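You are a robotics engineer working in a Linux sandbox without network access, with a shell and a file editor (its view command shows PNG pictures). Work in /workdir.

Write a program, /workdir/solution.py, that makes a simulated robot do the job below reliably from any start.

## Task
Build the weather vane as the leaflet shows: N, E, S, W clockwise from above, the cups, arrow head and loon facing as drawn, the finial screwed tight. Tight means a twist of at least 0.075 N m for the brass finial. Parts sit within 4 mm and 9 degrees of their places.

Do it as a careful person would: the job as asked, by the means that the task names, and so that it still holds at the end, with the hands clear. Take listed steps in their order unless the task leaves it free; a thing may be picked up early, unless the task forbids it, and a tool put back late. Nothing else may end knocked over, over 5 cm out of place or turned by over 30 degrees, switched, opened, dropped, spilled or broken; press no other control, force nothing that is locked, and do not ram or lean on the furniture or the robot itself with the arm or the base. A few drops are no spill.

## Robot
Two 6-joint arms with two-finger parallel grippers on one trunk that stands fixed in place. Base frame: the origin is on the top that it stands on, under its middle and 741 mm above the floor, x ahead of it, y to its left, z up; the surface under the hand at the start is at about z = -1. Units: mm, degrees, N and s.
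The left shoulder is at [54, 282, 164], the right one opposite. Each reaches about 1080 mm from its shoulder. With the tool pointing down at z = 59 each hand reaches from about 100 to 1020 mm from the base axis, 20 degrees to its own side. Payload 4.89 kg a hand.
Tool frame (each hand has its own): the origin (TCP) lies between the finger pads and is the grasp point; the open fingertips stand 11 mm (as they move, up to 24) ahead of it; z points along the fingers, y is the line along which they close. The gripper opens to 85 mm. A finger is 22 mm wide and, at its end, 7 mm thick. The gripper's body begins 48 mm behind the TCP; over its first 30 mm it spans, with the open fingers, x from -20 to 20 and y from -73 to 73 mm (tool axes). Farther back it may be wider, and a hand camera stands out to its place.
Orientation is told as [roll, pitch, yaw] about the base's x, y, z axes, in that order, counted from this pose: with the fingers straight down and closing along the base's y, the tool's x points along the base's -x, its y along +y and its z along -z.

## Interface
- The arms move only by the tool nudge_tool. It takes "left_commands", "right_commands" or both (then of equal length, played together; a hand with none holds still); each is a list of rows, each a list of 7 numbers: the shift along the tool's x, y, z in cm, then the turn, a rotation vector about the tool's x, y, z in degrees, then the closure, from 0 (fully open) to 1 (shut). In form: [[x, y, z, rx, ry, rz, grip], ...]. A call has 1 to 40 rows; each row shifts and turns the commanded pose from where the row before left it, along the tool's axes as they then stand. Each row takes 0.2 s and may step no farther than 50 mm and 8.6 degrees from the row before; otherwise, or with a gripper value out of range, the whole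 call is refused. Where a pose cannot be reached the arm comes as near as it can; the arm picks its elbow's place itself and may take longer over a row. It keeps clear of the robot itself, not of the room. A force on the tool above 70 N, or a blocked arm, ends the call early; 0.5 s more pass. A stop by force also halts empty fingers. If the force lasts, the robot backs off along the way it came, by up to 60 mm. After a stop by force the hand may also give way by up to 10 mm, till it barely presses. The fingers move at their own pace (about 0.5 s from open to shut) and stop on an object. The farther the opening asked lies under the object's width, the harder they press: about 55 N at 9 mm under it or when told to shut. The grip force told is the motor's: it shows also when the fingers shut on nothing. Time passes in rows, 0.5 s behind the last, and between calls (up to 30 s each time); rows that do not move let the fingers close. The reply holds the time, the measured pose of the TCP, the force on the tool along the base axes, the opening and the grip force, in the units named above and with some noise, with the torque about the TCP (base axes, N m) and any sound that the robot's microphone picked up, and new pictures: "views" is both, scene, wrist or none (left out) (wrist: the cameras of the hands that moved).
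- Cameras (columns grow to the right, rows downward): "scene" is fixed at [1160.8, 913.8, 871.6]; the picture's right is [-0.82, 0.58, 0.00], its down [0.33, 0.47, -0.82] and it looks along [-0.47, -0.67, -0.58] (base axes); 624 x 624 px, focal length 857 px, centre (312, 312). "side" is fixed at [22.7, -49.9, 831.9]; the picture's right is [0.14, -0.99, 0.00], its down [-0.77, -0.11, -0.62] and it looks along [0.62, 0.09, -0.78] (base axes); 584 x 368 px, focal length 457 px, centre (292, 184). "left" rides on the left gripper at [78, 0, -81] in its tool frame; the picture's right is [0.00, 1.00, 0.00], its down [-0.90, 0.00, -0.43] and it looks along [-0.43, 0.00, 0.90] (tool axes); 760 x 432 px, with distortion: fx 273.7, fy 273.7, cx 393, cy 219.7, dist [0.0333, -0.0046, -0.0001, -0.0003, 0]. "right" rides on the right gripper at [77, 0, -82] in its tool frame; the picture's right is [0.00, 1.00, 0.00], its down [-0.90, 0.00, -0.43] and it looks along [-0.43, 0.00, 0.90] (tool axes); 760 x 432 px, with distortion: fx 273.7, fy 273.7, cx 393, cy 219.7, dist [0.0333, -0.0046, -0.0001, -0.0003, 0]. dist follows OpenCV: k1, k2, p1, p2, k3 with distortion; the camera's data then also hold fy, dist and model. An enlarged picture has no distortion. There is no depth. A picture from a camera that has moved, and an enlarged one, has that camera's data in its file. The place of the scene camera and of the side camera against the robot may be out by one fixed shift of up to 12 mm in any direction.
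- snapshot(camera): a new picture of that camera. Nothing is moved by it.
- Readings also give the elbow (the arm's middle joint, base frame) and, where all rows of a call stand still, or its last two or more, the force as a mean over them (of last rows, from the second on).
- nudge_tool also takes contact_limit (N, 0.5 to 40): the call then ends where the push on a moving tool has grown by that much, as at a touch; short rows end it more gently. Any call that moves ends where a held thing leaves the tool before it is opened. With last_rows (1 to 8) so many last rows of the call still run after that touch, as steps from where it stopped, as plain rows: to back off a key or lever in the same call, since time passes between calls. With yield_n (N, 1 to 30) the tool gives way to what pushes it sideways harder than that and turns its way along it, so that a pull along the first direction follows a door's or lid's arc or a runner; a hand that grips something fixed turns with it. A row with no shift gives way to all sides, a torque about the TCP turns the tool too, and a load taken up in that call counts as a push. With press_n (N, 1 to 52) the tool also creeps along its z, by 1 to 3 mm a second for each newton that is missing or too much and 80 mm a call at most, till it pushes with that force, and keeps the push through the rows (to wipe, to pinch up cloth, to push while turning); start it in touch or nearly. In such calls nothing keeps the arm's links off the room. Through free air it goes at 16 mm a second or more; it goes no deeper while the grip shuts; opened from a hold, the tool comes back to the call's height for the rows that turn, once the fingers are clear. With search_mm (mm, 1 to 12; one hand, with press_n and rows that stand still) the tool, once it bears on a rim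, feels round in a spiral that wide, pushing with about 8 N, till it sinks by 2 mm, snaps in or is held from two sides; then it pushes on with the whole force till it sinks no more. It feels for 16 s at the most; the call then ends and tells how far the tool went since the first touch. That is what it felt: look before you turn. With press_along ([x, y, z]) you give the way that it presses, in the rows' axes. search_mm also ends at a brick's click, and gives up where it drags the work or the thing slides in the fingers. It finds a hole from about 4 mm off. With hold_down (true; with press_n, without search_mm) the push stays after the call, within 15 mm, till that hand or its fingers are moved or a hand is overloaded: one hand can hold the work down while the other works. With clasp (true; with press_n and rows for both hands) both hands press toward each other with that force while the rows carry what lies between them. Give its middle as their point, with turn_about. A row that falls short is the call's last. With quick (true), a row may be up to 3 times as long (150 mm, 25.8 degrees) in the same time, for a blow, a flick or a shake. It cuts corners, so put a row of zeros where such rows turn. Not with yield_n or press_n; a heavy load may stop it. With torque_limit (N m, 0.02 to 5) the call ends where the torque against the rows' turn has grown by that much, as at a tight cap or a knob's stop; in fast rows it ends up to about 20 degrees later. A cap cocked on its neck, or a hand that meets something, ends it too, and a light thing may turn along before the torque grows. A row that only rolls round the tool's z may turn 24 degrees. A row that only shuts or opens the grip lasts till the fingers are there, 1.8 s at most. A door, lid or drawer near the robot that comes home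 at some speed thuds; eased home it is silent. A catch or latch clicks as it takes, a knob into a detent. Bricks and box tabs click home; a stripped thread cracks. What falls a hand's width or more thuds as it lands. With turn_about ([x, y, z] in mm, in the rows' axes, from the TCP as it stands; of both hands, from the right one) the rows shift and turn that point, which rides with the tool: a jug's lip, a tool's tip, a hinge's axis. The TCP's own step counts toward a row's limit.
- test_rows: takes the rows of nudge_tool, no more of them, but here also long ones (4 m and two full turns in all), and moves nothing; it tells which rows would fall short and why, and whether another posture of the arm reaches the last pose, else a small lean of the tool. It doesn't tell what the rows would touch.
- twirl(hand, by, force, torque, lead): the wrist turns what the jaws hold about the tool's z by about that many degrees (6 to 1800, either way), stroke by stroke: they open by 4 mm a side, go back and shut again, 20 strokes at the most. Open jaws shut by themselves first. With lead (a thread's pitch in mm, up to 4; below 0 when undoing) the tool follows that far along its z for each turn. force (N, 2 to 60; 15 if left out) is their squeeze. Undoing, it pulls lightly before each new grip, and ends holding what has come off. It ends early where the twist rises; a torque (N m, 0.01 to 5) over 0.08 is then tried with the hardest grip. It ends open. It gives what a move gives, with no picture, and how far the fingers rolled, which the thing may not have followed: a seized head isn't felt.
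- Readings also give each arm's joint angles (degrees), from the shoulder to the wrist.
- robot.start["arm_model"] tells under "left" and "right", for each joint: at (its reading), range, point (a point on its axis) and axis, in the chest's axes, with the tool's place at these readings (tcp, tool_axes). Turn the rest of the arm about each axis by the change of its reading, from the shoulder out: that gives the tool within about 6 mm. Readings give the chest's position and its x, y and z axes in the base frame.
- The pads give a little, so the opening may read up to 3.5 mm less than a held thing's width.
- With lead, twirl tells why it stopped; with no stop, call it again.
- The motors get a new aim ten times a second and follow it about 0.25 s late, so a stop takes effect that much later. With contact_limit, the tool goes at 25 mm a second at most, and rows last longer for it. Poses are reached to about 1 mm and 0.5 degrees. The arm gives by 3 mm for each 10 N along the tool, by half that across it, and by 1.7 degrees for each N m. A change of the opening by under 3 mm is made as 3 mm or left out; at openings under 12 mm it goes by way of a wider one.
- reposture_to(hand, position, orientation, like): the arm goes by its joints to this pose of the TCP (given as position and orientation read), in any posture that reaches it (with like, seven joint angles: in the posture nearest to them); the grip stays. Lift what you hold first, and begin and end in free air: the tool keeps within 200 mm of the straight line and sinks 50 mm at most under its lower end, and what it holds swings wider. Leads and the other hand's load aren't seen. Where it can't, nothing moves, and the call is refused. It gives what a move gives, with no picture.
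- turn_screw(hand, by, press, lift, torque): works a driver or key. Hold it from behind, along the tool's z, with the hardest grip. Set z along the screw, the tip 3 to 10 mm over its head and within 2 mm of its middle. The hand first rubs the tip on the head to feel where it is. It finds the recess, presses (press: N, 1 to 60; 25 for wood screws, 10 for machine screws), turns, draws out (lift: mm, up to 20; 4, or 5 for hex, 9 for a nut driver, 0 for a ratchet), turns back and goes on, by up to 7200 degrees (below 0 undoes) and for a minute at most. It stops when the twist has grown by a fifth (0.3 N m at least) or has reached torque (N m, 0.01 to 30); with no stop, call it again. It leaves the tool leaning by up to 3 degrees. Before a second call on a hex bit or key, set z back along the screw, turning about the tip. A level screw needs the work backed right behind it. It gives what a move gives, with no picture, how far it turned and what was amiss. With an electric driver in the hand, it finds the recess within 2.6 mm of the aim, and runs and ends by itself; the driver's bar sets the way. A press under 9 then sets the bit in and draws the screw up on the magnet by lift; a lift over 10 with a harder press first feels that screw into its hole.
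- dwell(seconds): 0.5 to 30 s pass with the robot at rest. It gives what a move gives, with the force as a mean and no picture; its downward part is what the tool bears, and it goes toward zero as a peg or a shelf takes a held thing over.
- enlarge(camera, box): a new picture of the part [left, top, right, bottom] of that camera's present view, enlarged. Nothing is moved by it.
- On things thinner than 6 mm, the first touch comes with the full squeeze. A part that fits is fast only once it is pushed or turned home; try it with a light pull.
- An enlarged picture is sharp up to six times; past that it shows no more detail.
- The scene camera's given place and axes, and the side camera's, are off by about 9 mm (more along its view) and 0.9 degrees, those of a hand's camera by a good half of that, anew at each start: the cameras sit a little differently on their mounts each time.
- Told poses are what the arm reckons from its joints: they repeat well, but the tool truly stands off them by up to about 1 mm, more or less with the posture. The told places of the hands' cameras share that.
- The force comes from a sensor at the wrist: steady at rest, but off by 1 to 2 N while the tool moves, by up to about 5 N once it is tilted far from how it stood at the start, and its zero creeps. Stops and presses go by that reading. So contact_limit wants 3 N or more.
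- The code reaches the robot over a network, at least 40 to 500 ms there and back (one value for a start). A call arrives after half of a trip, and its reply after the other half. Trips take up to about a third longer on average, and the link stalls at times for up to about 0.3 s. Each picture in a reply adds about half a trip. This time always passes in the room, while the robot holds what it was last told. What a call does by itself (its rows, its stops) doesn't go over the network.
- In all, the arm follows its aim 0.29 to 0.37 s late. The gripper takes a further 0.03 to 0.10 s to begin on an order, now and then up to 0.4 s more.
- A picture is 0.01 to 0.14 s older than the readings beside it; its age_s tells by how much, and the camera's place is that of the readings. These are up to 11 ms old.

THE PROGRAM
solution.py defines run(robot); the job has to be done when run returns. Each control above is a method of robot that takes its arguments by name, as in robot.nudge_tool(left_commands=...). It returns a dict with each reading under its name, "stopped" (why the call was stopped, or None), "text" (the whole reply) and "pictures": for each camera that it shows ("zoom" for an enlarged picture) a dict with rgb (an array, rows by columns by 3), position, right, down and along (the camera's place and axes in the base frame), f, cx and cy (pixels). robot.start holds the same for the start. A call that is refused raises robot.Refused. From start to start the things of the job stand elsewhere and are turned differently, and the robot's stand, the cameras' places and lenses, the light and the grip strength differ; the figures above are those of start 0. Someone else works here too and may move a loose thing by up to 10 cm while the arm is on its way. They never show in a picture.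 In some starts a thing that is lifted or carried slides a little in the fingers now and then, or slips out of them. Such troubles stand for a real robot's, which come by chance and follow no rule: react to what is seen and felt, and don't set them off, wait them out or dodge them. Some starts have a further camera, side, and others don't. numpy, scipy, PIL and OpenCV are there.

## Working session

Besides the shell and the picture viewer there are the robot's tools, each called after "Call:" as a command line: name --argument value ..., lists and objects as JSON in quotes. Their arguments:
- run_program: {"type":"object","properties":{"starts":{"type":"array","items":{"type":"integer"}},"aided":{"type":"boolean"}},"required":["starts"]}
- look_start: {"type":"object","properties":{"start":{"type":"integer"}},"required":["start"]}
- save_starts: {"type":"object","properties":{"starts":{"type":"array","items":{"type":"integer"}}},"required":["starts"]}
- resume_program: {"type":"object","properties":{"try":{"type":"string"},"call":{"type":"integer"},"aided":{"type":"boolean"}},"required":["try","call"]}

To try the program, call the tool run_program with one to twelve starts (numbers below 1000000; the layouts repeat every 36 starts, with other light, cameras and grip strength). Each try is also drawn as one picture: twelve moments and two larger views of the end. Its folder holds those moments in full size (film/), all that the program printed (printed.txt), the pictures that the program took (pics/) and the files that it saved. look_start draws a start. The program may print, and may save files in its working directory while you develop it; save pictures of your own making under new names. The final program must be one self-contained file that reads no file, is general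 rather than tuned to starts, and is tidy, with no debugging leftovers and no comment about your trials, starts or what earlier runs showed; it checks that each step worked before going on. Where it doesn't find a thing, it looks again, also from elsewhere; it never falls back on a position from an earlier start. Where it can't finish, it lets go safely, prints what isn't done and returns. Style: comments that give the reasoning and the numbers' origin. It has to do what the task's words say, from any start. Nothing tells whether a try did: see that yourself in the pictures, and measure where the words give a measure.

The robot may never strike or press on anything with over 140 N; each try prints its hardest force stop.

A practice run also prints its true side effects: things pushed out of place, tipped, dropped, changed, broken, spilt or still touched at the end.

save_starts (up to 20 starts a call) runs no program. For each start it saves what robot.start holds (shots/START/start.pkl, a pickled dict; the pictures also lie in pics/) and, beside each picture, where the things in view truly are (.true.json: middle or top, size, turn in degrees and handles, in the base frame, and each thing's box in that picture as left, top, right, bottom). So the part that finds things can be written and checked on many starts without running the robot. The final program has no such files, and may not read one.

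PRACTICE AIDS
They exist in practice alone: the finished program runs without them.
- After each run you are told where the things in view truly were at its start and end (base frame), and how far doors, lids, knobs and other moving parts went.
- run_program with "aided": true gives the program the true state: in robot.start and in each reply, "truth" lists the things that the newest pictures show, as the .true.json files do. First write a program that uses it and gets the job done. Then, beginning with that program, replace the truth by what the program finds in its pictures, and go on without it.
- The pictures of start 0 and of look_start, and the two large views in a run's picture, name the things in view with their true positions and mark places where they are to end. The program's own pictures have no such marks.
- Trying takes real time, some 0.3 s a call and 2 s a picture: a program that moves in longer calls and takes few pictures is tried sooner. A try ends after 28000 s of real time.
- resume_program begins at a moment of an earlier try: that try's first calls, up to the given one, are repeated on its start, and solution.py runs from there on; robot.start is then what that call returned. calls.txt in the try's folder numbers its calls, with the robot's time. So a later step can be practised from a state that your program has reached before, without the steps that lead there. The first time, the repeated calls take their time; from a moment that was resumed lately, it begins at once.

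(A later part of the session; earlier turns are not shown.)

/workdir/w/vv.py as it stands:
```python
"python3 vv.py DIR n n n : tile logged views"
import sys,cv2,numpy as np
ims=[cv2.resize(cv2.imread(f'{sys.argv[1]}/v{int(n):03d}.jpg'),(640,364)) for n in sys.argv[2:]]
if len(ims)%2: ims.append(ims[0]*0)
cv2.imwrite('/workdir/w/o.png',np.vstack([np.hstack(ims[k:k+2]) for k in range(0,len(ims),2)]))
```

Call:
run_program --starts '[272,278,282,283,284,285,286,287,288,289,290,291]'

```text
start 272: the program ran to its end; ended at 1359 s after 839 calls; force stops 0; side effects: none; picture: runs/039_start272/film.png
truly, at the start (base frame, mm): weather vane foot middle [495.0, -4.0, 119.0], turned 84.0 degrees; copper rain skirt middle [611.0, -297.0, 16.0], turned 84.0 degrees; large copper ball middle [620.0, -211.0, 25.0], turned 84.0 degrees; compass cross middle [437.0, -192.0, 13.0], turned 129.0 degrees; mast sleeve middle [541.0, -271.0, 30.0], turned 84.0 degrees; cup rotor middle [476.0, 201.0, 17.0], turned 84.0 degrees; small copper ball middle [582.0, 180.0, 19.0], turned 84.0 degrees; brass thrust ring middle [591.0, 267.0, 18.0], turned 84.0 degrees; vane bar middle [649.0, -20.0, 17.0], turned 84.0 degrees; north letter middle [457.0, -374.0, 33.0], turned 84.0 degrees; east letter middle [611.0, -389.0, 33.0], turned 84.0 degrees; south letter middle [534.0, -382.0, 33.0], turned 84.0 degrees; west letter middle [381.0, -366.0, 33.0], turned 84.0 degrees; wind cup middle [459.0, 377.0, 33.0], turned 84.0 degrees; wind cup middle [531.0, 370.0, 33.0], turned 84.0 degrees; wind cup middle [603.0, 362.0, 33.0], turned 84.0 degrees
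truly, at the end (base frame, mm): weather vane foot middle [496.0, -4.0, 118.0], turned 84.0 degrees; copper rain skirt middle [496.0, -3.0, 37.0], turned 93.0 degrees; large copper ball middle [496.0, -4.0, 65.0], turned 112.0 degrees; compass cross middle [496.0, -4.0, 90.0], turned 83.0 degrees; mast sleeve middle [496.0, -5.0, 121.0], turned 95.0 degrees; cup rotor middle [509.0, -5.0, 156.0], turned 84.0 degrees; small copper ball middle [496.0, -4.0, 179.0], turned 60.0 degrees; brass thrust ring middle [496.0, -5.0, 195.0], turned 62.0 degrees; vane bar middle [496.0, -4.0, 210.0], turned -96.0 degrees; north letter middle [420.0, 5.0, 110.0], turned 173.0 degrees; east letter middle [505.0, 72.0, 110.0], turned 83.0 degrees; south letter middle [573.0, -13.0, 110.0], turned -8.0 degrees; west letter middle [487.0, -81.0, 110.0], turned -97.0 degrees; wind cup middle [461.0, -49.0, 172.0], turned -126.0 degrees; wind cup middle [554.0, -12.0, 172.0], turned -6.0 degrees; wind cup middle [476.0, 50.0, 172.0], turned 114.0 degrees
The finial is tight, at 0.19 N m.
The weather vane is built.

start 278: the program ran to its end; ended at 1337 s after 851 calls; force stops 0; side effects: none; picture: runs/039_start278/film.png
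truly, at the start (base frame, mm): weather vane foot middle [511.0, -5.0, 123.0], turned 83.0 degrees; copper rain skirt middle [623.0, -311.0, 17.0], turned 83.0 degrees; large copper ball middle [634.0, -222.0, 26.0], turned 83.0 degrees; compass cross middle [446.0, -198.0, 14.0], turned 128.0 degrees; mast sleeve middle [551.0, -282.0, 32.0], turned 83.0 degrees; cup rotor middle [496.0, 208.0, 18.0], turned 83.0 degrees; small copper ball middle [605.0, 184.0, 20.0], turned 83.0 degrees; brass thrust ring middle [616.0, 273.0, 19.0], turned 83.0 degrees; vane bar middle [669.0, -25.0, 18.0], turned 83.0 degrees; north letter middle [463.0, -386.0, 35.0], turned 83.0 degrees; east letter middle [621.0, -406.0, 35.0], turned 83.0 degrees; south letter middle [542.0, -396.0, 35.0], turned 83.0 degrees; west letter middle [383.0, -376.0, 35.0], turned 83.0 degrees; wind cup middle [483.0, 391.0, 35.0], turned 83.0 degrees; wind cup middle [557.0, 381.0, 35.0], turned 83.0 degrees; wind cup middle [631.0, 372.0, 35.0], turned 83.0 degrees
truly, at the end (base frame, mm): weather vane foot middle [508.0, -4.0, 123.0], turned 84.0 degrees; copper rain skirt middle [508.0, -4.0, 39.0], turned 77.0 degrees; large copper ball middle [508.0, -4.0, 68.0], turned 111.0 degrees; compass cross middle [508.0, -4.0, 94.0], turned 84.0 degrees; mast sleeve middle [508.0, -4.0, 126.0], turned 99.0 degrees; cup rotor middle [521.0, -5.0, 162.0], turned 84.0 degrees; small copper ball middle [508.0, -4.0, 186.0], turned 97.0 degrees; brass thrust ring middle [508.0, -5.0, 202.0], turned 63.0 degrees; vane bar middle [508.0, -4.0, 218.0], turned -96.0 degrees; north letter middle [429.0, 4.0, 115.0], turned 174.0 degrees; east letter middle [516.0, 75.0, 115.0], turned 84.0 degrees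; south letter middle [587.0, -12.0, 115.0], turned -6.0 degrees; west letter middle [500.0, -83.0, 115.0], turned 84.0 degrees; wind cup middle [471.0, -51.0, 179.0], turned -126.0 degrees; wind cup middle [486.0, 52.0, 179.0], turned 114.0 degrees; wind cup middle [567.0, -12.0, 179.0], turned -6.0 degrees
Trying again, since the left arm was stopped: stopped in row 9 (left hand): the held thing left the tool; the commanded pose is now the measured one.
The finial is tight, at 0.17 N m.
The weather vane is built.

start 282: the program ran to its end; ended at 1488 s after 884 calls; force stops 0; side effects: none; picture: runs/039_start282/film.png
truly, at the start (base frame, mm): weather vane foot middle [485.0, 8.0, 111.0], turned 80.0 degrees; copper rain skirt middle [577.0, -286.0, 11.0], turned 80.0 degrees; large copper ball middle [592.0, -202.0, 19.0], turned 80.0 degrees; compass cross middle [415.0, -171.0, 8.0], turned 125.0 degrees; mast sleeve middle [510.0, -255.0, 25.0], turned 80.0 degrees; cup rotor middle [480.0, 210.0, 12.0], turned 80.0 degrees; small copper ball middle [582.0, 182.0, 14.0], turned 80.0 degrees; brass thrust ring middle [597.0, 266.0, 13.0], turned 80.0 degrees; vane bar middle [633.0, -18.0, 12.0], turned 80.0 degrees; north letter middle [422.0, -350.0, 28.0], turned 80.0 degrees; east letter middle [571.0, -376.0, 28.0], turned 80.0 degrees; south letter middle [496.0, -363.0, 28.0], turned 80.0 degrees; west letter middle [348.0, -337.0, 28.0], turned 80.0 degrees; wind cup middle [476.0, 383.0, 28.0], turned 80.0 degrees; wind cup middle [546.0, 371.0, 28.0], turned 80.0 degrees; wind cup middle [616.0, 359.0, 28.0], turned 80.0 degrees
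truly, at the end (base frame, mm): weather vane foot middle [485.0, 8.0, 111.0], turned 80.0 degrees; copper rain skirt middle [484.0, 9.0, 32.0], turned 72.0 degrees; large copper ball middle [485.0, 9.0, 59.0], turned 92.0 degrees; compass cross middle [484.0, 9.0, 83.0], turned 80.0 degrees; mast sleeve middle [485.0, 8.0, 114.0], turned 118.0 degrees; cup rotor middle [497.0, 6.0, 148.0], turned 80.0 degrees; small copper ball middle [485.0, 8.0, 170.0], turned 57.0 degrees; brass thrust ring middle [485.0, 8.0, 186.0], turned -5.0 degrees; vane bar middle [485.0, 8.0, 201.0], turned -100.0 degrees; north letter middle [411.0, 22.0, 103.0], turned 170.0 degrees; east letter middle [498.0, 83.0, 103.0], turned 80.0 degrees; south letter middle [559.0, -5.0, 103.0], turned -10.0 degrees; west letter middle [471.0, -65.0, 103.0], turned -100.0 degrees; wind cup middle [468.0, 62.0, 164.0], turned 110.0 degrees; wind cup middle [541.0, -3.0, 164.0], turned -10.0 degrees; wind cup middle [448.0, -34.0, 164.0], turned -130.0 degrees
The finial is tight, at 0.14 N m.
The weather vane is built.

start 283: the program ran to its end; ended at 1537 s after 842 calls; force stops 0; side effects: none; picture: runs/039_start283/film.png
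truly, at the start (base frame, mm): weather vane foot middle [510.0, 46.0, 118.0], turned 100.0 degrees; copper rain skirt middle [703.0, -205.0, 14.0], turned 100.0 degrees; large copper ball middle [687.0, -119.0, 23.0], turned 100.0 degrees; compass cross middle [506.0, -152.0, 11.0], turned 145.0 degrees; mast sleeve middle [628.0, -199.0, 29.0], turned 100.0 degrees; cup rotor middle [434.0, 240.0, 15.0], turned 100.0 degrees; small copper ball middle [542.0, 249.0, 17.0], turned 100.0 degrees; brass thrust ring middle [527.0, 335.0, 16.0], turned 100.0 degrees; vane bar middle [663.0, 74.0, 15.0], turned 100.0 degrees; north letter middle [576.0, -322.0, 32.0], turned 100.0 degrees; east letter middle [729.0, -294.0, 32.0], turned 100.0 degrees; south letter middle [652.0, -308.0, 32.0], turned 100.0 degrees; west letter middle [500.0, -335.0, 32.0], turned 100.0 degrees; wind cup middle [369.0, 405.0, 32.0], turned 100.0 degrees; wind cup middle [440.0, 418.0, 32.0], turned 100.0 degrees; wind cup middle [512.0, 431.0, 32.0], turned 100.0 degrees
truly, at the end (base frame, mm): weather vane foot middle [510.0, 46.0, 117.0], turned 100.0 degrees; copper rain skirt middle [509.0, 45.0, 36.0], turned 75.0 degrees; large copper ball middle [509.0, 46.0, 64.0], turned 134.0 degrees; compass cross middle [509.0, 46.0, 89.0], turned 100.0 degrees; mast sleeve middle [510.0, 46.0, 120.0], turned 114.0 degrees; cup rotor middle [522.0, 48.0, 155.0], turned 100.0 degrees; small copper ball middle [509.0, 46.0, 178.0], turned 84.0 degrees; brass thrust ring middle [510.0, 46.0, 195.0], turned 58.0 degrees; vane bar middle [510.0, 46.0, 209.0], turned -80.0 degrees; north letter middle [433.0, 33.0, 109.0], turned -170.0 degrees; east letter middle [496.0, 122.0, 109.0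], turned 100.0 degrees; south letter middle [586.0, 60.0, 109.0], turned 10.0 degrees; west letter middle [522.0, -30.0, 109.0], turned -80.0 degrees; wind cup middle [488.0, -8.0, 171.0], turned -109.0 degrees; wind cup middle [474.0, 92.0, 171.0], turned 131.0 degrees; wind cup middle [567.0, 54.0, 171.0], turned 11.0 degrees
The finial is tight, at 0.15 N m.
The weather vane is built.

start 284: the program ran to its end; ended at 1396 s after 850 calls; force stops 0; side effects: none; picture: runs/039_start284/film.png
truly, at the start (base frame, mm): weather vane foot middle [505.0, 27.0, 113.0], turned 86.0 degrees; copper rain skirt middle [626.0, -249.0, 15.0], turned 86.0 degrees; large copper ball middle [632.0, -166.0, 23.0], turned 86.0 degrees; compass cross middle [456.0, -155.0, 12.0], turned 131.0 degrees; mast sleeve middle [558.0, -226.0, 29.0], turned 86.0 degrees; cup rotor middle [479.0, 223.0, 16.0], turned 86.0 degrees; small copper ball middle [581.0, 208.0, 18.0], turned 86.0 degrees; brass thrust ring middle [586.0, 291.0, 17.0], turned 86.0 degrees; vane bar middle [653.0, 18.0, 16.0], turned 86.0 degrees; north letter middle [482.0, -328.0, 32.0], turned 86.0 degrees; east letter middle [630.0, -337.0, 32.0], turned 86.0 degrees; south letter middle [556.0, -333.0, 32.0], turned 86.0 degrees; west letter middle [409.0, -323.0, 32.0], turned 86.0 degrees; wind cup middle [456.0, 392.0, 32.0], turned 86.0 degrees; wind cup middle [525.0, 387.0, 32.0], turned 86.0 degrees; wind cup middle [595.0, 383.0, 32.0], turned 86.0 degrees
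truly, at the end (base frame, mm): weather vane foot middle [504.0, 28.0, 113.0], turned 85.0 degrees; copper rain skirt middle [504.0, 28.0, 35.0], turned 74.0 degrees; large copper ball middle [504.0, 28.0, 62.0], turned 107.0 degrees; compass cross middle [504.0, 28.0, 86.0], turned 85.0 degrees; mast sleeve middle [504.0, 28.0, 116.0], turned 80.0 degrees; cup rotor middle [516.0, 27.0, 149.0], turned 86.0 degrees; small copper ball middle [504.0, 28.0, 171.0], turned 98.0 degrees; brass thrust ring middle [504.0, 28.0, 187.0], turned 76.0 degrees; vane bar middle [504.0, 28.0, 201.0], turned -95.0 degrees; north letter middle [431.0, 34.0, 105.0], turned 175.0 degrees; east letter middle [510.0, 102.0, 105.0], turned 85.0 degrees; south letter middle [578.0, 22.0, 105.0], turned -5.0 degrees; west letter middle [498.0, -46.0, 105.0], turned -96.0 degrees; wind cup middle [482.0, 79.0, 165.0], turned 116.0 degrees; wind cup middle [559.0, 21.0, 165.0], turned -4.0 degrees; wind cup middle [470.0, -17.0, 165.0], turned -124.0 degrees
The finial is tight, at 0.16 N m.
The weather vane is built.

start 285: the program ran to its end; ended at 2007 s after 1048 calls; force stops 0; side effects: none; picture: runs/039_start285/film.png
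truly, at the start (base frame, mm): weather vane foot middle [511.0, -2.0, 114.0], turned 97.0 degrees; copper rain skirt middle [686.0, -259.0, 13.0], turned 97.0 degrees; large copper ball middle [675.0, -174.0, 21.0], turned 97.0 degrees; compass cross middle [496.0, -195.0, 10.0], turned 142.0 degrees; mast sleeve middle [612.0, -248.0, 27.0], turned 97.0 degrees; cup rotor middle [448.0, 192.0, 14.0], turned 97.0 degrees; small copper ball middle [555.0, 195.0, 16.0], turned 97.0 degrees; brass thrust ring middle [544.0, 280.0, 15.0], turned 97.0 degrees; vane bar middle [662.0, 17.0, 14.0], turned 97.0 degrees; north letter middle [555.0, -365.0, 30.0], turned 97.0 degrees; east letter middle [706.0, -347.0, 30.0], turned 97.0 degrees; south letter middle [630.0, -356.0, 30.0], turned 97.0 degrees; west letter middle [479.0, -374.0, 30.0], turned 97.0 degrees; wind cup middle [394.0, 358.0, 30.0], turned 97.0 degrees; wind cup middle [465.0, 367.0, 30.0], turned 97.0 degrees; wind cup middle [535.0, 375.0, 30.0], turned 97.0 degrees
truly, at the end (base frame, mm): weather vane foot middle [509.0, -2.0, 114.0], turned 96.0 degrees; copper rain skirt middle [509.0, -2.0, 34.0], turned 72.0 degrees; large copper ball middle [510.0, -2.0, 61.0], turned 128.0 degrees; compass cross middle [509.0, -2.0, 86.0], turned 96.0 degrees; mast sleeve middle [510.0, -2.0, 116.0], turned 108.0 degrees; cup rotor middle [502.0, 8.0, 151.0], turned -145.0 degrees; small copper ball middle [510.0, -2.0, 173.0], turned 80.0 degrees; brass thrust ring middle [510.0, -2.0, 190.0], turned 40.0 degrees; vane bar middle [509.0, -2.0, 204.0], turned 95.0 degrees; north letter middle [434.0, -10.0, 106.0], turned -173.0 degrees; east letter middle [501.0, 74.0, 106.0], turned 96.0 degrees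; south letter middle [585.0, 7.0, 106.0], turned 6.0 degrees; west letter middle [518.0, -77.0, 106.0], turned -84.0 degrees; wind cup middle [479.0, 46.0, 167.0], turned 125.0 degrees; wind cup middle [484.0, -53.0, 167.0], turned -115.0 degrees; wind cup middle [567.0, 1.0, 167.0], turned 5.0 degrees
Trying again, since the right arm was stopped: stopped in row 15 (right hand): the held thing left the tool; the commanded pose is now the measured one.
Trying again, since the fingers missed the rotor.
Trying again, since there is no way to bring the finial to its place.
Trying again, since there is no way to bring the finial to its place.
Trying again, since there is no way to bring the finial to its place.
The finial is tight, at 0.14 N m.
The weather vane is built.

start 286: the program ran to its end; ended at 1457 s after 899 calls; force stops 0; side effects: none; picture: runs/039_start286/film.png
truly, at the start (base frame, mm): weather vane foot middle [485.0, 26.0, 110.0], turned 89.0 degrees; copper rain skirt middle [620.0, -245.0, 11.0], turned 89.0 degrees; large copper ball middle [621.0, -162.0, 20.0], turned 89.0 degrees; compass cross middle [445.0, -159.0, 8.0], turned 134.0 degrees; mast sleeve middle [551.0, -226.0, 25.0], turned 89.0 degrees; cup rotor middle [450.0, 221.0, 12.0], turned 89.0 degrees; small copper ball middle [553.0, 210.0, 14.0], turned 89.0 degrees; brass thrust ring middle [554.0, 294.0, 13.0], turned 89.0 degrees; vane bar middle [633.0, 23.0, 12.0], turned 89.0 degrees; north letter middle [479.0, -331.0, 28.0], turned 89.0 degrees; east letter middle [628.0, -334.0, 28.0], turned 89.0 degrees; south letter middle [554.0, -332.0, 28.0], turned 89.0 degrees; west letter middle [405.0, -330.0, 28.0], turned 89.0 degrees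; wind cup middle [419.0, 389.0, 28.0], turned 89.0 degrees; wind cup middle [488.0, 387.0, 28.0], turned 89.0 degrees; wind cup middle [558.0, 386.0, 28.0], turned 89.0 degrees
truly, at the end (base frame, mm): weather vane foot middle [485.0, 25.0, 110.0], turned 89.0 degrees; copper rain skirt middle [485.0, 25.0, 32.0], turned 74.0 degrees; large copper ball middle [486.0, 26.0, 58.0], turned 108.0 degrees; compass cross middle [485.0, 25.0, 82.0], turned 88.0 degrees; mast sleeve middle [486.0, 25.0, 112.0], turned 96.0 degrees; cup rotor middle [498.0, 25.0, 145.0], turned 89.0 degrees; small copper ball middle [485.0, 25.0, 168.0], turned 100.0 degrees; brass thrust ring middle [485.0, 25.0, 184.0], turned 25.0 degrees; vane bar middle [485.0, 25.0, 198.0], turned -91.0 degrees; north letter middle [412.0, 28.0, 102.0], turned 177.0 degrees; east letter middle [488.0, 100.0, 102.0], turned 87.0 degrees; south letter middle [560.0, 23.0, 102.0], turned -4.0 degrees; west letter middle [483.0, -48.0, 102.0], turned -92.0 degrees; wind cup middle [461.0, 75.0, 161.0], turned 119.0 degrees; wind cup middle [456.0, -21.0, 161.0], turned -121.0 degrees; wind cup middle [541.0, 23.0, 161.0], turned -1.0 degrees
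Trying again, since the fingers missed the rotor.
The finial is tight, at 0.14 N m.
The weather vane is built.

start 287: the program ran to its end; ended at 1392 s after 840 calls; force stops 0; side effects: none; picture: runs/039_start287/film.png
truly, at the start (base frame, mm): weather vane foot middle [495.0, 15.0, 109.0], turned 98.0 degrees; copper rain skirt middle [670.0, -233.0, 10.0], turned 98.0 degrees; large copper ball middle [659.0, -150.0, 19.0], turned 98.0 degrees; compass cross middle [484.0, -175.0, 7.0], turned 143.0 degrees; mast sleeve middle [599.0, -224.0, 24.0], turned 98.0 degrees; cup rotor middle [430.0, 202.0, 11.0], turned 98.0 degrees; small copper ball middle [534.0, 208.0, 13.0], turned 98.0 degrees; brass thrust ring middle [522.0, 290.0, 12.0], turned 98.0 degrees; vane bar middle [642.0, 35.0, 11.0], turned 98.0 degrees; north letter middle [545.0, -340.0, 27.0], turned 98.0 degrees; east letter middle [692.0, -319.0, 27.0], turned 98.0 degrees; south letter middle [618.0, -329.0, 27.0], turned 98.0 degrees; west letter middle [471.0, -350.0, 27.0], turned 98.0 degrees; wind cup middle [373.0, 363.0, 27.0], turned 98.0 degrees; wind cup middle [442.0, 373.0, 27.0], turned 98.0 degrees; wind cup middle [511.0, 383.0, 27.0], turned 98.0 degrees
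truly, at the end (base frame, mm): weather vane foot middle [495.0, 14.0, 109.0], turned 98.0 degrees; copper rain skirt middle [495.0, 14.0, 30.0], turned 75.0 degrees; large copper ball middle [494.0, 14.0, 57.0], turned 117.0 degrees; compass cross middle [495.0, 14.0, 81.0], turned 98.0 degrees; mast sleeve middle [495.0, 14.0, 111.0], turned 118.0 degrees; cup rotor middle [507.0, 15.0, 145.0], turned 97.0 degrees; small copper ball middle [495.0, 14.0, 167.0], turned 60.0 degrees; brass thrust ring middle [495.0, 14.0, 183.0], turned 50.0 degrees; vane bar middle [495.0, 14.0, 197.0], turned -84.0 degrees; north letter middle [421.0, 4.0, 101.0], turned -172.0 degrees; east letter middle [485.0, 87.0, 101.0], turned 97.0 degrees; south letter middle [568.0, 24.0, 101.0], turned 8.0 degrees; west letter middle [504.0, -59.0, 101.0], turned 98.0 degrees; wind cup middle [550.0, 19.0, 160.0], turned 8.0 degrees; wind cup middle [471.0, -37.0, 160.0], turned -113.0 degrees; wind cup middle [462.0, 60.0, 160.0], turned 128.0 degrees
The finial is tight, at 0.21 N m.
The weather vane is built.

start 288: the program ran to its end; ended at 1481 s after 897 calls; force stops 0; side effects: none; picture: runs/039_start288/film.png
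truly, at the start (base frame, mm): weather vane foot middle [504.0, 61.0, 118.0], turned 93.0 degrees; copper rain skirt middle [660.0, -205.0, 17.0], turned 93.0 degrees; large copper ball middle [656.0, -120.0, 26.0], turned 93.0 degrees; compass cross middle [476.0, -129.0, 15.0], turned 138.0 degrees; mast sleeve middle [589.0, -190.0, 32.0], turned 93.0 degrees; cup rotor middle [454.0, 257.0, 18.0], turned 93.0 degrees; small copper ball middle [560.0, 253.0, 20.0], turned 93.0 degrees; brass thrust ring middle [555.0, 338.0, 19.0], turned 93.0 degrees; vane bar middle [655.0, 69.0, 18.0], turned 93.0 degrees; north letter middle [524.0, -302.0, 34.0], turned 93.0 degrees; east letter middle [675.0, -294.0, 34.0], turned 93.0 degrees; south letter middle [599.0, -298.0, 34.0], turned 93.0 degrees; west letter middle [448.0, -306.0, 34.0], turned 93.0 degrees; wind cup middle [411.0, 425.0, 34.0], turned 93.0 degrees; wind cup middle [481.0, 429.0, 34.0], turned 93.0 degrees; wind cup middle [552.0, 433.0, 34.0], turned 93.0 degrees
truly, at the end (base frame, mm): weather vane foot middle [504.0, 62.0, 118.0], turned 93.0 degrees; copper rain skirt middle [504.0, 62.0, 38.0], turned 73.0 degrees; large copper ball middle [504.0, 62.0, 66.0], turned 106.0 degrees; compass cross middle [504.0, 62.0, 90.0], turned 93.0 degrees; mast sleeve middle [505.0, 61.0, 120.0], turned 105.0 degrees; cup rotor middle [517.0, 62.0, 154.0], turned 93.0 degrees; small copper ball middle [504.0, 61.0, 177.0], turned 105.0 degrees; brass thrust ring middle [504.0, 61.0, 193.0], turned 61.0 degrees; vane bar middle [504.0, 62.0, 208.0], turned -87.0 degrees; north letter middle [429.0, 58.0, 110.0], turned -177.0 degrees; east letter middle [500.0, 137.0, 110.0], turned 93.0 degrees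; south letter middle [579.0, 66.0, 110.0], turned 3.0 degrees; west letter middle [508.0, -14.0, 110.0], turned -87.0 degrees; wind cup middle [475.0, 110.0, 170.0], turned 123.0 degrees; wind cup middle [477.0, 12.0, 170.0], turned -117.0 degrees; wind cup middle [561.0, 63.0, 170.0], turned 3.0 degrees
Trying again, since the right arm was stopped: stopped in row 27 (right hand): the held thing left the tool; the commanded pose is now the measured one.
The finial is tight, at 0.19 N m.
The weather vane is built.

start 289: the program ran to its end; ended at 1651 s after 887 calls; force stops 0; side effects: none; picture: runs/039_start289/film.png
truly, at the start (base frame, mm): weather vane foot middle [498.0, 122.0, 117.0], turned 98.0 degrees; copper rain skirt middle [687.0, -142.0, 11.0], turned 98.0 degrees; large copper ball middle [674.0, -54.0, 20.0], turned 98.0 degrees; compass cross middle [487.0, -80.0, 8.0], turned 143.0 degrees; mast sleeve middle [610.0, -133.0, 26.0], turned 98.0 degrees; cup rotor middle [427.0, 323.0, 12.0], turned 98.0 degrees; small copper ball middle [539.0, 329.0, 14.0], turned 98.0 degrees; brass thrust ring middle [526.0, 417.0, 13.0], turned 98.0 degrees; vane bar middle [656.0, 145.0, 12.0], turned 98.0 degrees; north letter middle [553.0, -257.0, 29.0], turned 98.0 degrees; east letter middle [710.0, -234.0, 29.0], turned 98.0 degrees; south letter middle [631.0, -245.0, 29.0], turned 98.0 degrees; west letter middle [474.0, -268.0, 29.0], turned 98.0 degrees; wind cup middle [367.0, 495.0, 29.0], turned 98.0 degrees; wind cup middle [440.0, 505.0, 29.0], turned 98.0 degrees; wind cup middle [514.0, 516.0, 29.0], turned 98.0 degrees
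truly, at the end (base frame, mm): weather vane foot middle [498.0, 122.0, 117.0], turned 98.0 degrees; copper rain skirt middle [498.0, 123.0, 33.0], turned 73.0 degrees; large copper ball middle [499.0, 122.0, 62.0], turned 119.0 degrees; compass cross middle [498.0, 122.0, 88.0], turned 98.0 degrees; mast sleeve middle [498.0, 122.0, 119.0], turned 112.0 degrees; cup rotor middle [511.0, 123.0, 155.0], turned 97.0 degrees; small copper ball middle [498.0, 122.0, 179.0], turned 65.0 degrees; brass thrust ring middle [498.0, 123.0, 196.0], turned 60.0 degrees; vane bar middle [498.0, 122.0, 211.0], turned -80.0 degrees; north letter middle [420.0, 111.0, 108.0], turned -171.0 degrees; east letter middle [486.0, 201.0, 108.0], turned 98.0 degrees; south letter middle [576.0, 134.0, 108.0], turned 8.0 degrees; west letter middle [510.0, 44.0, 108.0], turned -81.0 degrees; wind cup middle [464.0, 171.0, 172.0], turned 127.0 degrees; wind cup middle [558.0, 127.0, 172.0], turned 7.0 degrees; wind cup middle [473.0, 68.0, 172.0], turned -113.0 degrees
Trying again, since the finial is no longer where it was.
The finial is tight, at 0.20 N m.
The weather vane is built.

start 290: the program ran to its end; ended at 1824 s after 959 calls; force stops 2, the hardest at 84 N; side effects: none; picture: runs/039_start290/film.png
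truly, at the start (base frame, mm): weather vane foot middle [445.0, -131.0, 120.0], turned 76.0 degrees; copper rain skirt middle [517.0, -442.0, 16.0], turned 76.0 degrees; large copper ball middle [539.0, -356.0, 25.0], turned 76.0 degrees; compass cross middle [359.0, -311.0, 13.0], turned 121.0 degrees; mast sleeve middle [451.0, -405.0, 31.0], turned 76.0 degrees; cup rotor middle [456.0, 79.0, 17.0], turned 76.0 degrees; small copper ball middle [559.0, 42.0, 19.0], turned 76.0 degrees; brass thrust ring middle [581.0, 128.0, 18.0], turned 76.0 degrees; vane bar middle [597.0, -169.0, 17.0], turned 76.0 degrees; north letter middle [352.0, -496.0, 34.0], turned 76.0 degrees; east letter middle [504.0, -534.0, 34.0], turned 76.0 degrees; south letter middle [428.0, -515.0, 34.0], turned 76.0 degrees; west letter middle [276.0, -477.0, 34.0], turned 76.0 degrees; wind cup middle [465.0, 258.0, 34.0], turned 76.0 degrees; wind cup middle [536.0, 240.0, 34.0], turned 76.0 degrees; wind cup middle [607.0, 222.0, 34.0], turned 76.0 degrees
truly, at the end (base frame, mm): weather vane foot middle [444.0, -130.0, 120.0], turned 75.0 degrees; copper rain skirt middle [445.0, -130.0, 38.0], turned 84.0 degrees; large copper ball middle [444.0, -130.0, 66.0], turned 99.0 degrees; compass cross middle [444.0, -130.0, 91.0], turned 74.0 degrees; mast sleeve middle [445.0, -130.0, 123.0], turned 107.0 degrees; cup rotor middle [457.0, -133.0, 158.0], turned 74.0 degrees; small copper ball middle [445.0, -130.0, 181.0], turned 54.0 degrees; brass thrust ring middle [445.0, -130.0, 198.0], turned 27.0 degrees; vane bar middle [444.0, -130.0, 213.0], turned -161.0 degrees; north letter middle [369.0, -109.0, 112.0], turned 165.0 degrees; east letter middle [466.0, -55.0, 112.0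], turned 74.0 degrees; south letter middle [520.0, -152.0, 112.0], turned -15.0 degrees; west letter middle [423.0, -205.0, 112.0], turned -106.0 degrees; wind cup middle [431.0, -72.0, 174.0], turned 104.0 degrees; wind cup middle [400.0, -169.0, 174.0], turned -135.0 degrees; wind cup middle [500.0, -148.0, 174.0], turned -16.0 degrees
Trying again, since the left arm was stopped: stopped in row 6 (left hand): the held thing left the tool; the commanded pose is now the measured one.
The finial is tight, at 0.17 N m.
Trying again, since the loon isn't at its place.
Trying again, since the loon is no longer where it was.
Trying again, since the right arm fell short.
Trying again, since the right arm fell short.
Trying again, since the right arm was stopped: stopped in row 40 (right hand): the force on the tool passed its limit at 84 N (the readings are from after the stop); the commanded pose is now the measured one.
Stopped, since the right arm was stopped: stopped in row 13 (right hand): the force on the tool passed its limit at 84 N (the readings are from after the stop); the commanded pose is now the measured one.
Trying again, since the right arm was stopped: stopped in row 5 (right hand): the held thing left the tool; the commanded pose is now the measured one.
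Not fitted: loon.

start 291: the program ran to its end; ended at 1353 s after 843 calls; force stops 0; side effects: none; picture: runs/039_start291/film.png
truly, at the start (base frame, mm): weather vane foot middle [490.0, 79.0, 115.0], turned 89.0 degrees; copper rain skirt middle [628.0, -197.0, 14.0], turned 89.0 degrees; large copper ball middle [630.0, -112.0, 22.0], turned 89.0 degrees; compass cross middle [450.0, -109.0, 11.0], turned 134.0 degrees; mast sleeve middle [558.0, -177.0, 28.0], turned 89.0 degrees; cup rotor middle [454.0, 279.0, 15.0], turned 89.0 degrees; small copper ball middle [559.0, 268.0, 17.0], turned 89.0 degrees; brass thrust ring middle [561.0, 353.0, 16.0], turned 89.0 degrees; vane bar middle [642.0, 77.0, 15.0], turned 89.0 degrees; north letter middle [485.0, -285.0, 31.0], turned 89.0 degrees; east letter middle [636.0, -287.0, 31.0], turned 89.0 degrees; south letter middle [561.0, -286.0, 31.0], turned 89.0 degrees; west letter middle [409.0, -284.0, 31.0], turned 89.0 degrees; wind cup middle [422.0, 449.0, 31.0], turned 89.0 degrees; wind cup middle [493.0, 448.0, 31.0], turned 89.0 degrees; wind cup middle [564.0, 447.0, 31.0], turned 89.0 degrees
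truly, at the end (base frame, mm): weather vane foot middle [492.0, 80.0, 115.0], turned 89.0 degrees; copper rain skirt middle [492.0, 79.0, 35.0], turned 65.0 degrees; large copper ball middle [492.0, 80.0, 62.0], turned 95.0 degrees; compass cross middle [492.0, 80.0, 87.0], turned 89.0 degrees; mast sleeve middle [492.0, 79.0, 117.0], turned 104.0 degrees; cup rotor middle [505.0, 79.0, 151.0], turned 90.0 degrees; small copper ball middle [492.0, 79.0, 174.0], turned 86.0 degrees; brass thrust ring middle [492.0, 80.0, 190.0], turned 52.0 degrees; vane bar middle [492.0, 80.0, 204.0], turned -92.0 degrees; north letter middle [417.0, 81.0, 106.0], turned 179.0 degrees; east letter middle [493.0, 155.0, 107.0], turned 89.0 degrees; south letter middle [567.0, 78.0, 106.0], turned -2.0 degrees; west letter middle [491.0, 4.0, 106.0], turned 88.0 degrees; wind cup middle [549.0, 77.0, 167.0], turned 0.0 degrees; wind cup middle [466.0, 130.0, 167.0], turned 120.0 degrees; wind cup middle [462.0, 32.0, 167.0], turned -120.0 degrees
The finial is tight, at 0.17 N m.
The weather vane is built.
```

```bash
cd /workdir; awk '/^plan loon/{p=1} p' runs/039_start290/log.txt | grep -v '^  stroke\|^  step\|  free\|  side' | cut -c1-170 | head -120
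```

```text
plan loon left tilts 0.00 0.16 cam 0.00 width 4.86 pinch [0.0, 0.0, 11.28]
  close 0.96 (-0.4 -1.0 -0.0 |0.0 0.0 -0.0) #119
  shut 4.70 4.86 (-0.2 0.2 0.4 |-0.5 -0.1 0.0) [0.6, 0.3, 0.6]
  track foot 0.94 (-0.7 0.7 -0.0 |0.0 0.0 -0.0) #120
  track bar 0.96 (-0.0 -0.4 -0.1 |-0.0 -0.7 0.2) #121
  held 0.89 (0.1 0.1 0.0 |0.1 -0.0 0.3) 4.70 #122
  down 6.14 (0.6 0.6 6.4 |-0.2 0.1 0.2) [0.3, 0.1, 0.7] 4.70
  down -1.50 (0.2 0.4 -1.8 |-0.2 0.1 0.2) [0.0, 0.3, 0.9] 4.70
  track bar 0.92 (0.7 -0.4 0.4 |0.0 -2.5 -1.2) #124
  track loon 0.91 (-0.3 -0.5 0.1 |0.2 -0.5 1.4) #125
== call 622 t 1059.40 cpu 170.31 wall 1712.17
plan arrow left tilts 0.00 2.98 cam -0.00 width 5.83 pinch [-0.0, 0.0, 11.3]
  close 0.93 (-0.6 -1.0 -0.0 |0.0 -0.0 0.0) #126
  shut 5.90 5.83 (0.5 0.1 -0.0 |0.3 -0.2 -0.0) [0.1, 0.4, 1.0]
  track foot 0.96 (1.0 -0.4 -0.0 |-0.0 -0.0 0.1) #127
  track bar 0.94 (0.4 0.2 -0.1 |0.0 0.2 0.2) #128
  held 0.89 (0.4 0.2 0.3 |-0.3 -0.1 -1.3) 5.90 #129
  down 6.14 (-0.4 0.0 7.1 |-0.4 -0.2 0.2) [-0.2, 0.5, 0.2] 5.90
  down 5 (-0.4 0.2 5.1 |-0.3 -0.2 0.2) [0.4, -0.1, 0.5] 5.90
  down -1.50 (0.0 -0.2 -1.8 |-0.4 -0.1 0.2) [-0.3, -1.0, 0.4] 5.90
  track bar 0.90 (0.2 -0.3 -0.0 |-0.0 1.6 -0.1) #131
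  track arrow 0.83 (-2.3 -0.4 0.1 |-0.1 2.7 0.1) #132
== call 651 t 1098.60 cpu 174.67 wall 1780.22
plan finial right tilts 9.86 10.02 cam 0.17 width 23.70 pinch [-8.0, 0.0, 21.46]
  close 0.78 (-0.1 0.1 0.0 |-0.0 0.0 0.0) #133
  shut 24.50 23.70 (0.1 0.8 -0.1 |-0.1 -0.3 -0.2) [0.5, 0.2, 0.5]
  track foot 0.96 (0.5 0.2 -0.0 |0.0 0.0 -0.0) #134
  held 0.89 (0.2 1.3 0.3 |0.1 -0.0 0.2) 24.50 #135
   stop: touch
  down 5 (-0.2 -0.1 8.6 |0.3 -0.0 0.1) [0.5, 1.7, 1.4] 24.50
   stop: touch
  down 5 (-0.2 -0.1 8.6 |0.3 -0.0 0.1) [0.5, 1.1, 1.5] 24.50
  track finial 0.87 (-0.3 -0.6 0.2 |0.2 -0.1 -0.0) #137
   stop: stopped in row 3 (right hand): the torque grew by the amount asked; th
  twist 0.17 0.00
  track finial 0.76 (-0.6 0.1 0.0 |0.0 0.0 0.0) #138
  track cross 0.78 (0.1 0.4 -0.4 |-0.6 -0.3 -1.9) same 0.78 new 0.79 (-0.4 0.5 1.3 |1.3 -0.2 -1.4) #139
  track N 0.92 (0.5 0.3 0.0 |-0.1 -0.7 0.8) #140
  track cross 0.75 (-0.1 0.6 -0.2 |0.1 -0.1 -1.8) same 0.75 new 0.76 (-0.3 0.6 0.8 |0.7 -0.2 -1.6) #141
  track S 0.82 (0.7 0.2 0.1 |-0.5 0.4 -0.6) #142
  track cross 0.75 (-0.2 0.6 0.1 |0.3 -0.1 -1.7) same 0.75 new 0.77 (-0.4 0.6 0.8 |0.7 -0.2 -1.6) #143
  track E 0.91 (0.8 -1.5 -0.2 |0.6 -0.2 0.2) #144
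  track cross 0.86 (-0.3 -0.1 0.1 |0.5 -0.1 -1.7) same 0.86 new 0.85 (-0.2 -0.3 0.2 |0.4 -0.0 -1.8) #145
  track W 0.84 (-0.5 0.0 -0.0 |-0.2 0.9 0.0) #146
  track rotor 0.85 (0.6 -0.7 0.0 |0.3 0.6 -0.5) #147
  track cup 0.88 (1.2 -0.0 0.4 |0.4 -2.6 0.5) #148
  track rotor 0.86 (0.1 0.0 0.1 |0.0 -0.0 0.0) #149
  track cup 0.83 (-1.8 -0.5 -0.0 |-0.2 1.3 0.0) #150
  track rotor 0.86 (0.0 0.0 0.0 |-0.0 0.0 0.0) #151
  track cup 0.84 (-1.3 0.6 -0.1 |0.4 2.1 0.0) #152
  track bar 0.75 (-0.2 0.0 -0.6 |-0.3 1.3 -12.1) #153
  track loon 0.46 (-3.2 2.7 0.5 |-0.2 0.4 -4.0) #154
  track loon 0.88 (2.2 -17.5 0.3 |1.2 3.2 10.1) #155
!! second look loon 0.73 (2.3 -17.9 0.4 |1.3 2.6 11.5) (2.5 -17.7 -0.2 |1.9 2.5 11.8)
!! the loon isn't at its place
== call 879 t 1540.00 cpu 195.16 wall 3157.42
plan loon right tilts 3.29 0.10 cam 0.05 width 4.86 pinch [0.0, 0.0, 11.28]
  close 0.56 (-0.5 -0.8 0.0 |0.0 -0.0 -0.1) #156
!! the loon is no longer where it was
== call 885 t 1549.40 cpu 196.17 wall 3163.16
  seek [] #157
  seek [] #158
  seek [[-49.0, -49.0] [-64.0, 32.0]] #159
!! the right arm fell short
== call 910 t 1634.80 cpu 270.83 wall 3282.50
!! the right arm fell short
== call 913 t 1643.10 cpu 270.99 wall 3315.70
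  seek [[-129.0, -151.0]] #160
  seek [] #161
  seek [[-85.0, -36.0] [-5.0, -49.0] [-62.0, 34.0]] #162
   stop: stopped in row 40 (right hand): the force on the tool passed its limit
!! the right arm was stopped: stopped in row 40 (right hand): the force on the tool passed its limit at 84 N (the readings are from after the stop); the commanded pose is
== call 947 t 1799.80 cpu 527.71 wall 3691.83
  seek [[58.0, 6.0] [-8.0, 69.0]] #163
   stop: stopped in row 13 (right hand): the force on the tool passed its limit
!! the right arm was stopped: stopped in row 13 (right hand): the force on the tool passed its limit at 84 N (the readings are from after the stop); the commanded pose is
== call 953 t 1810.80 cpu 528.10 wall 3728.93
   stop: stopped in row 5 (right hand): the held thing left the tool; the comma
!! the right arm was stopped: stopped in row 5 (right hand): the held thing left the tool; the commanded pose is now the measured one
== call 956 t 1816.60 cpu 528.39 wall 3763.82
```

```bash
cd /workdir && python3 w/vv.py runs/039_start290 137 138 147 153 154 155 156 157; grep '^  stroke\|^  step' runs/039_start290/log.txt | tail -22 | cut -c1-100
```

```text
  stroke (0.4 0.2 0.3 |-0.1 -0.1 35.1) [0.5, 0.6, 0.5] 0.01 24.80
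  stroke (0.2 0.0 0.2 |-0.1 0.2 35.1) [0.1, 0.2, 0.4] 0.01 24.80
  stroke (0.3 0.2 0.6 |0.1 0.0 34.9) [0.5, 1.1, 0.3] 0.00 24.50
  stroke (0.2 0.1 0.4 |0.1 0.0 35.1) [0.0, 0.8, 0.9] 0.01 24.80
  stroke (0.3 0.1 0.0 |0.1 0.0 35.0) [0.1, 0.9, 1.0] 0.02 24.80
  stroke (0.4 0.2 0.2 |0.0 -0.1 35.2) [0.3, 1.2, 0.6] 0.02 24.50
  stroke (0.4 0.2 0.4 |-0.1 -0.1 35.0) [0.2, 0.9, 0.6] 0.00 24.80
  stroke (0.6 0.0 0.8 |-0.2 -0.1 34.9) [0.5, 1.2, 0.7] 0.02 24.80
  stroke (-0.3 -0.0 0.1 |0.1 0.0 35.3) [1.9, -1.8, 0.9] 0.02 23.90
  stroke (0.0 -0.2 0.5 |0.0 0.0 34.8) [0.2, 1.1, 0.5] 0.00 24.80
  stroke (0.4 -0.0 0.9 |-0.1 0.0 34.9) [0.5, 1.1, 0.9] 0.05 24.80
  stroke (0.6 0.1 -0.1 |0.1 0.2 -22.2) [0.3, 1.0, 0.5] -0.05 23.90
  step 0.10 [-0.4, 0.6, 5.4]
  step 0.08 [-0.3, 0.4, 5.4]
  step 0.09 [-0.5, 0.5, 5.4]
  step 0.09 [-0.5, 0.6, 5.5]
  step 0.08 [-0.7, 0.8, 5.5]
  step 0.08 [-0.5, 0.8, 5.5]
  step 0.10 [-0.7, 0.6, 5.5]
  step 0.10 [-0.7, 0.7, 5.7]
  step 0.09 [-0.3, 0.8, 5.8]
  step 0.32 [-0.4, 0.6, 5.8]
```

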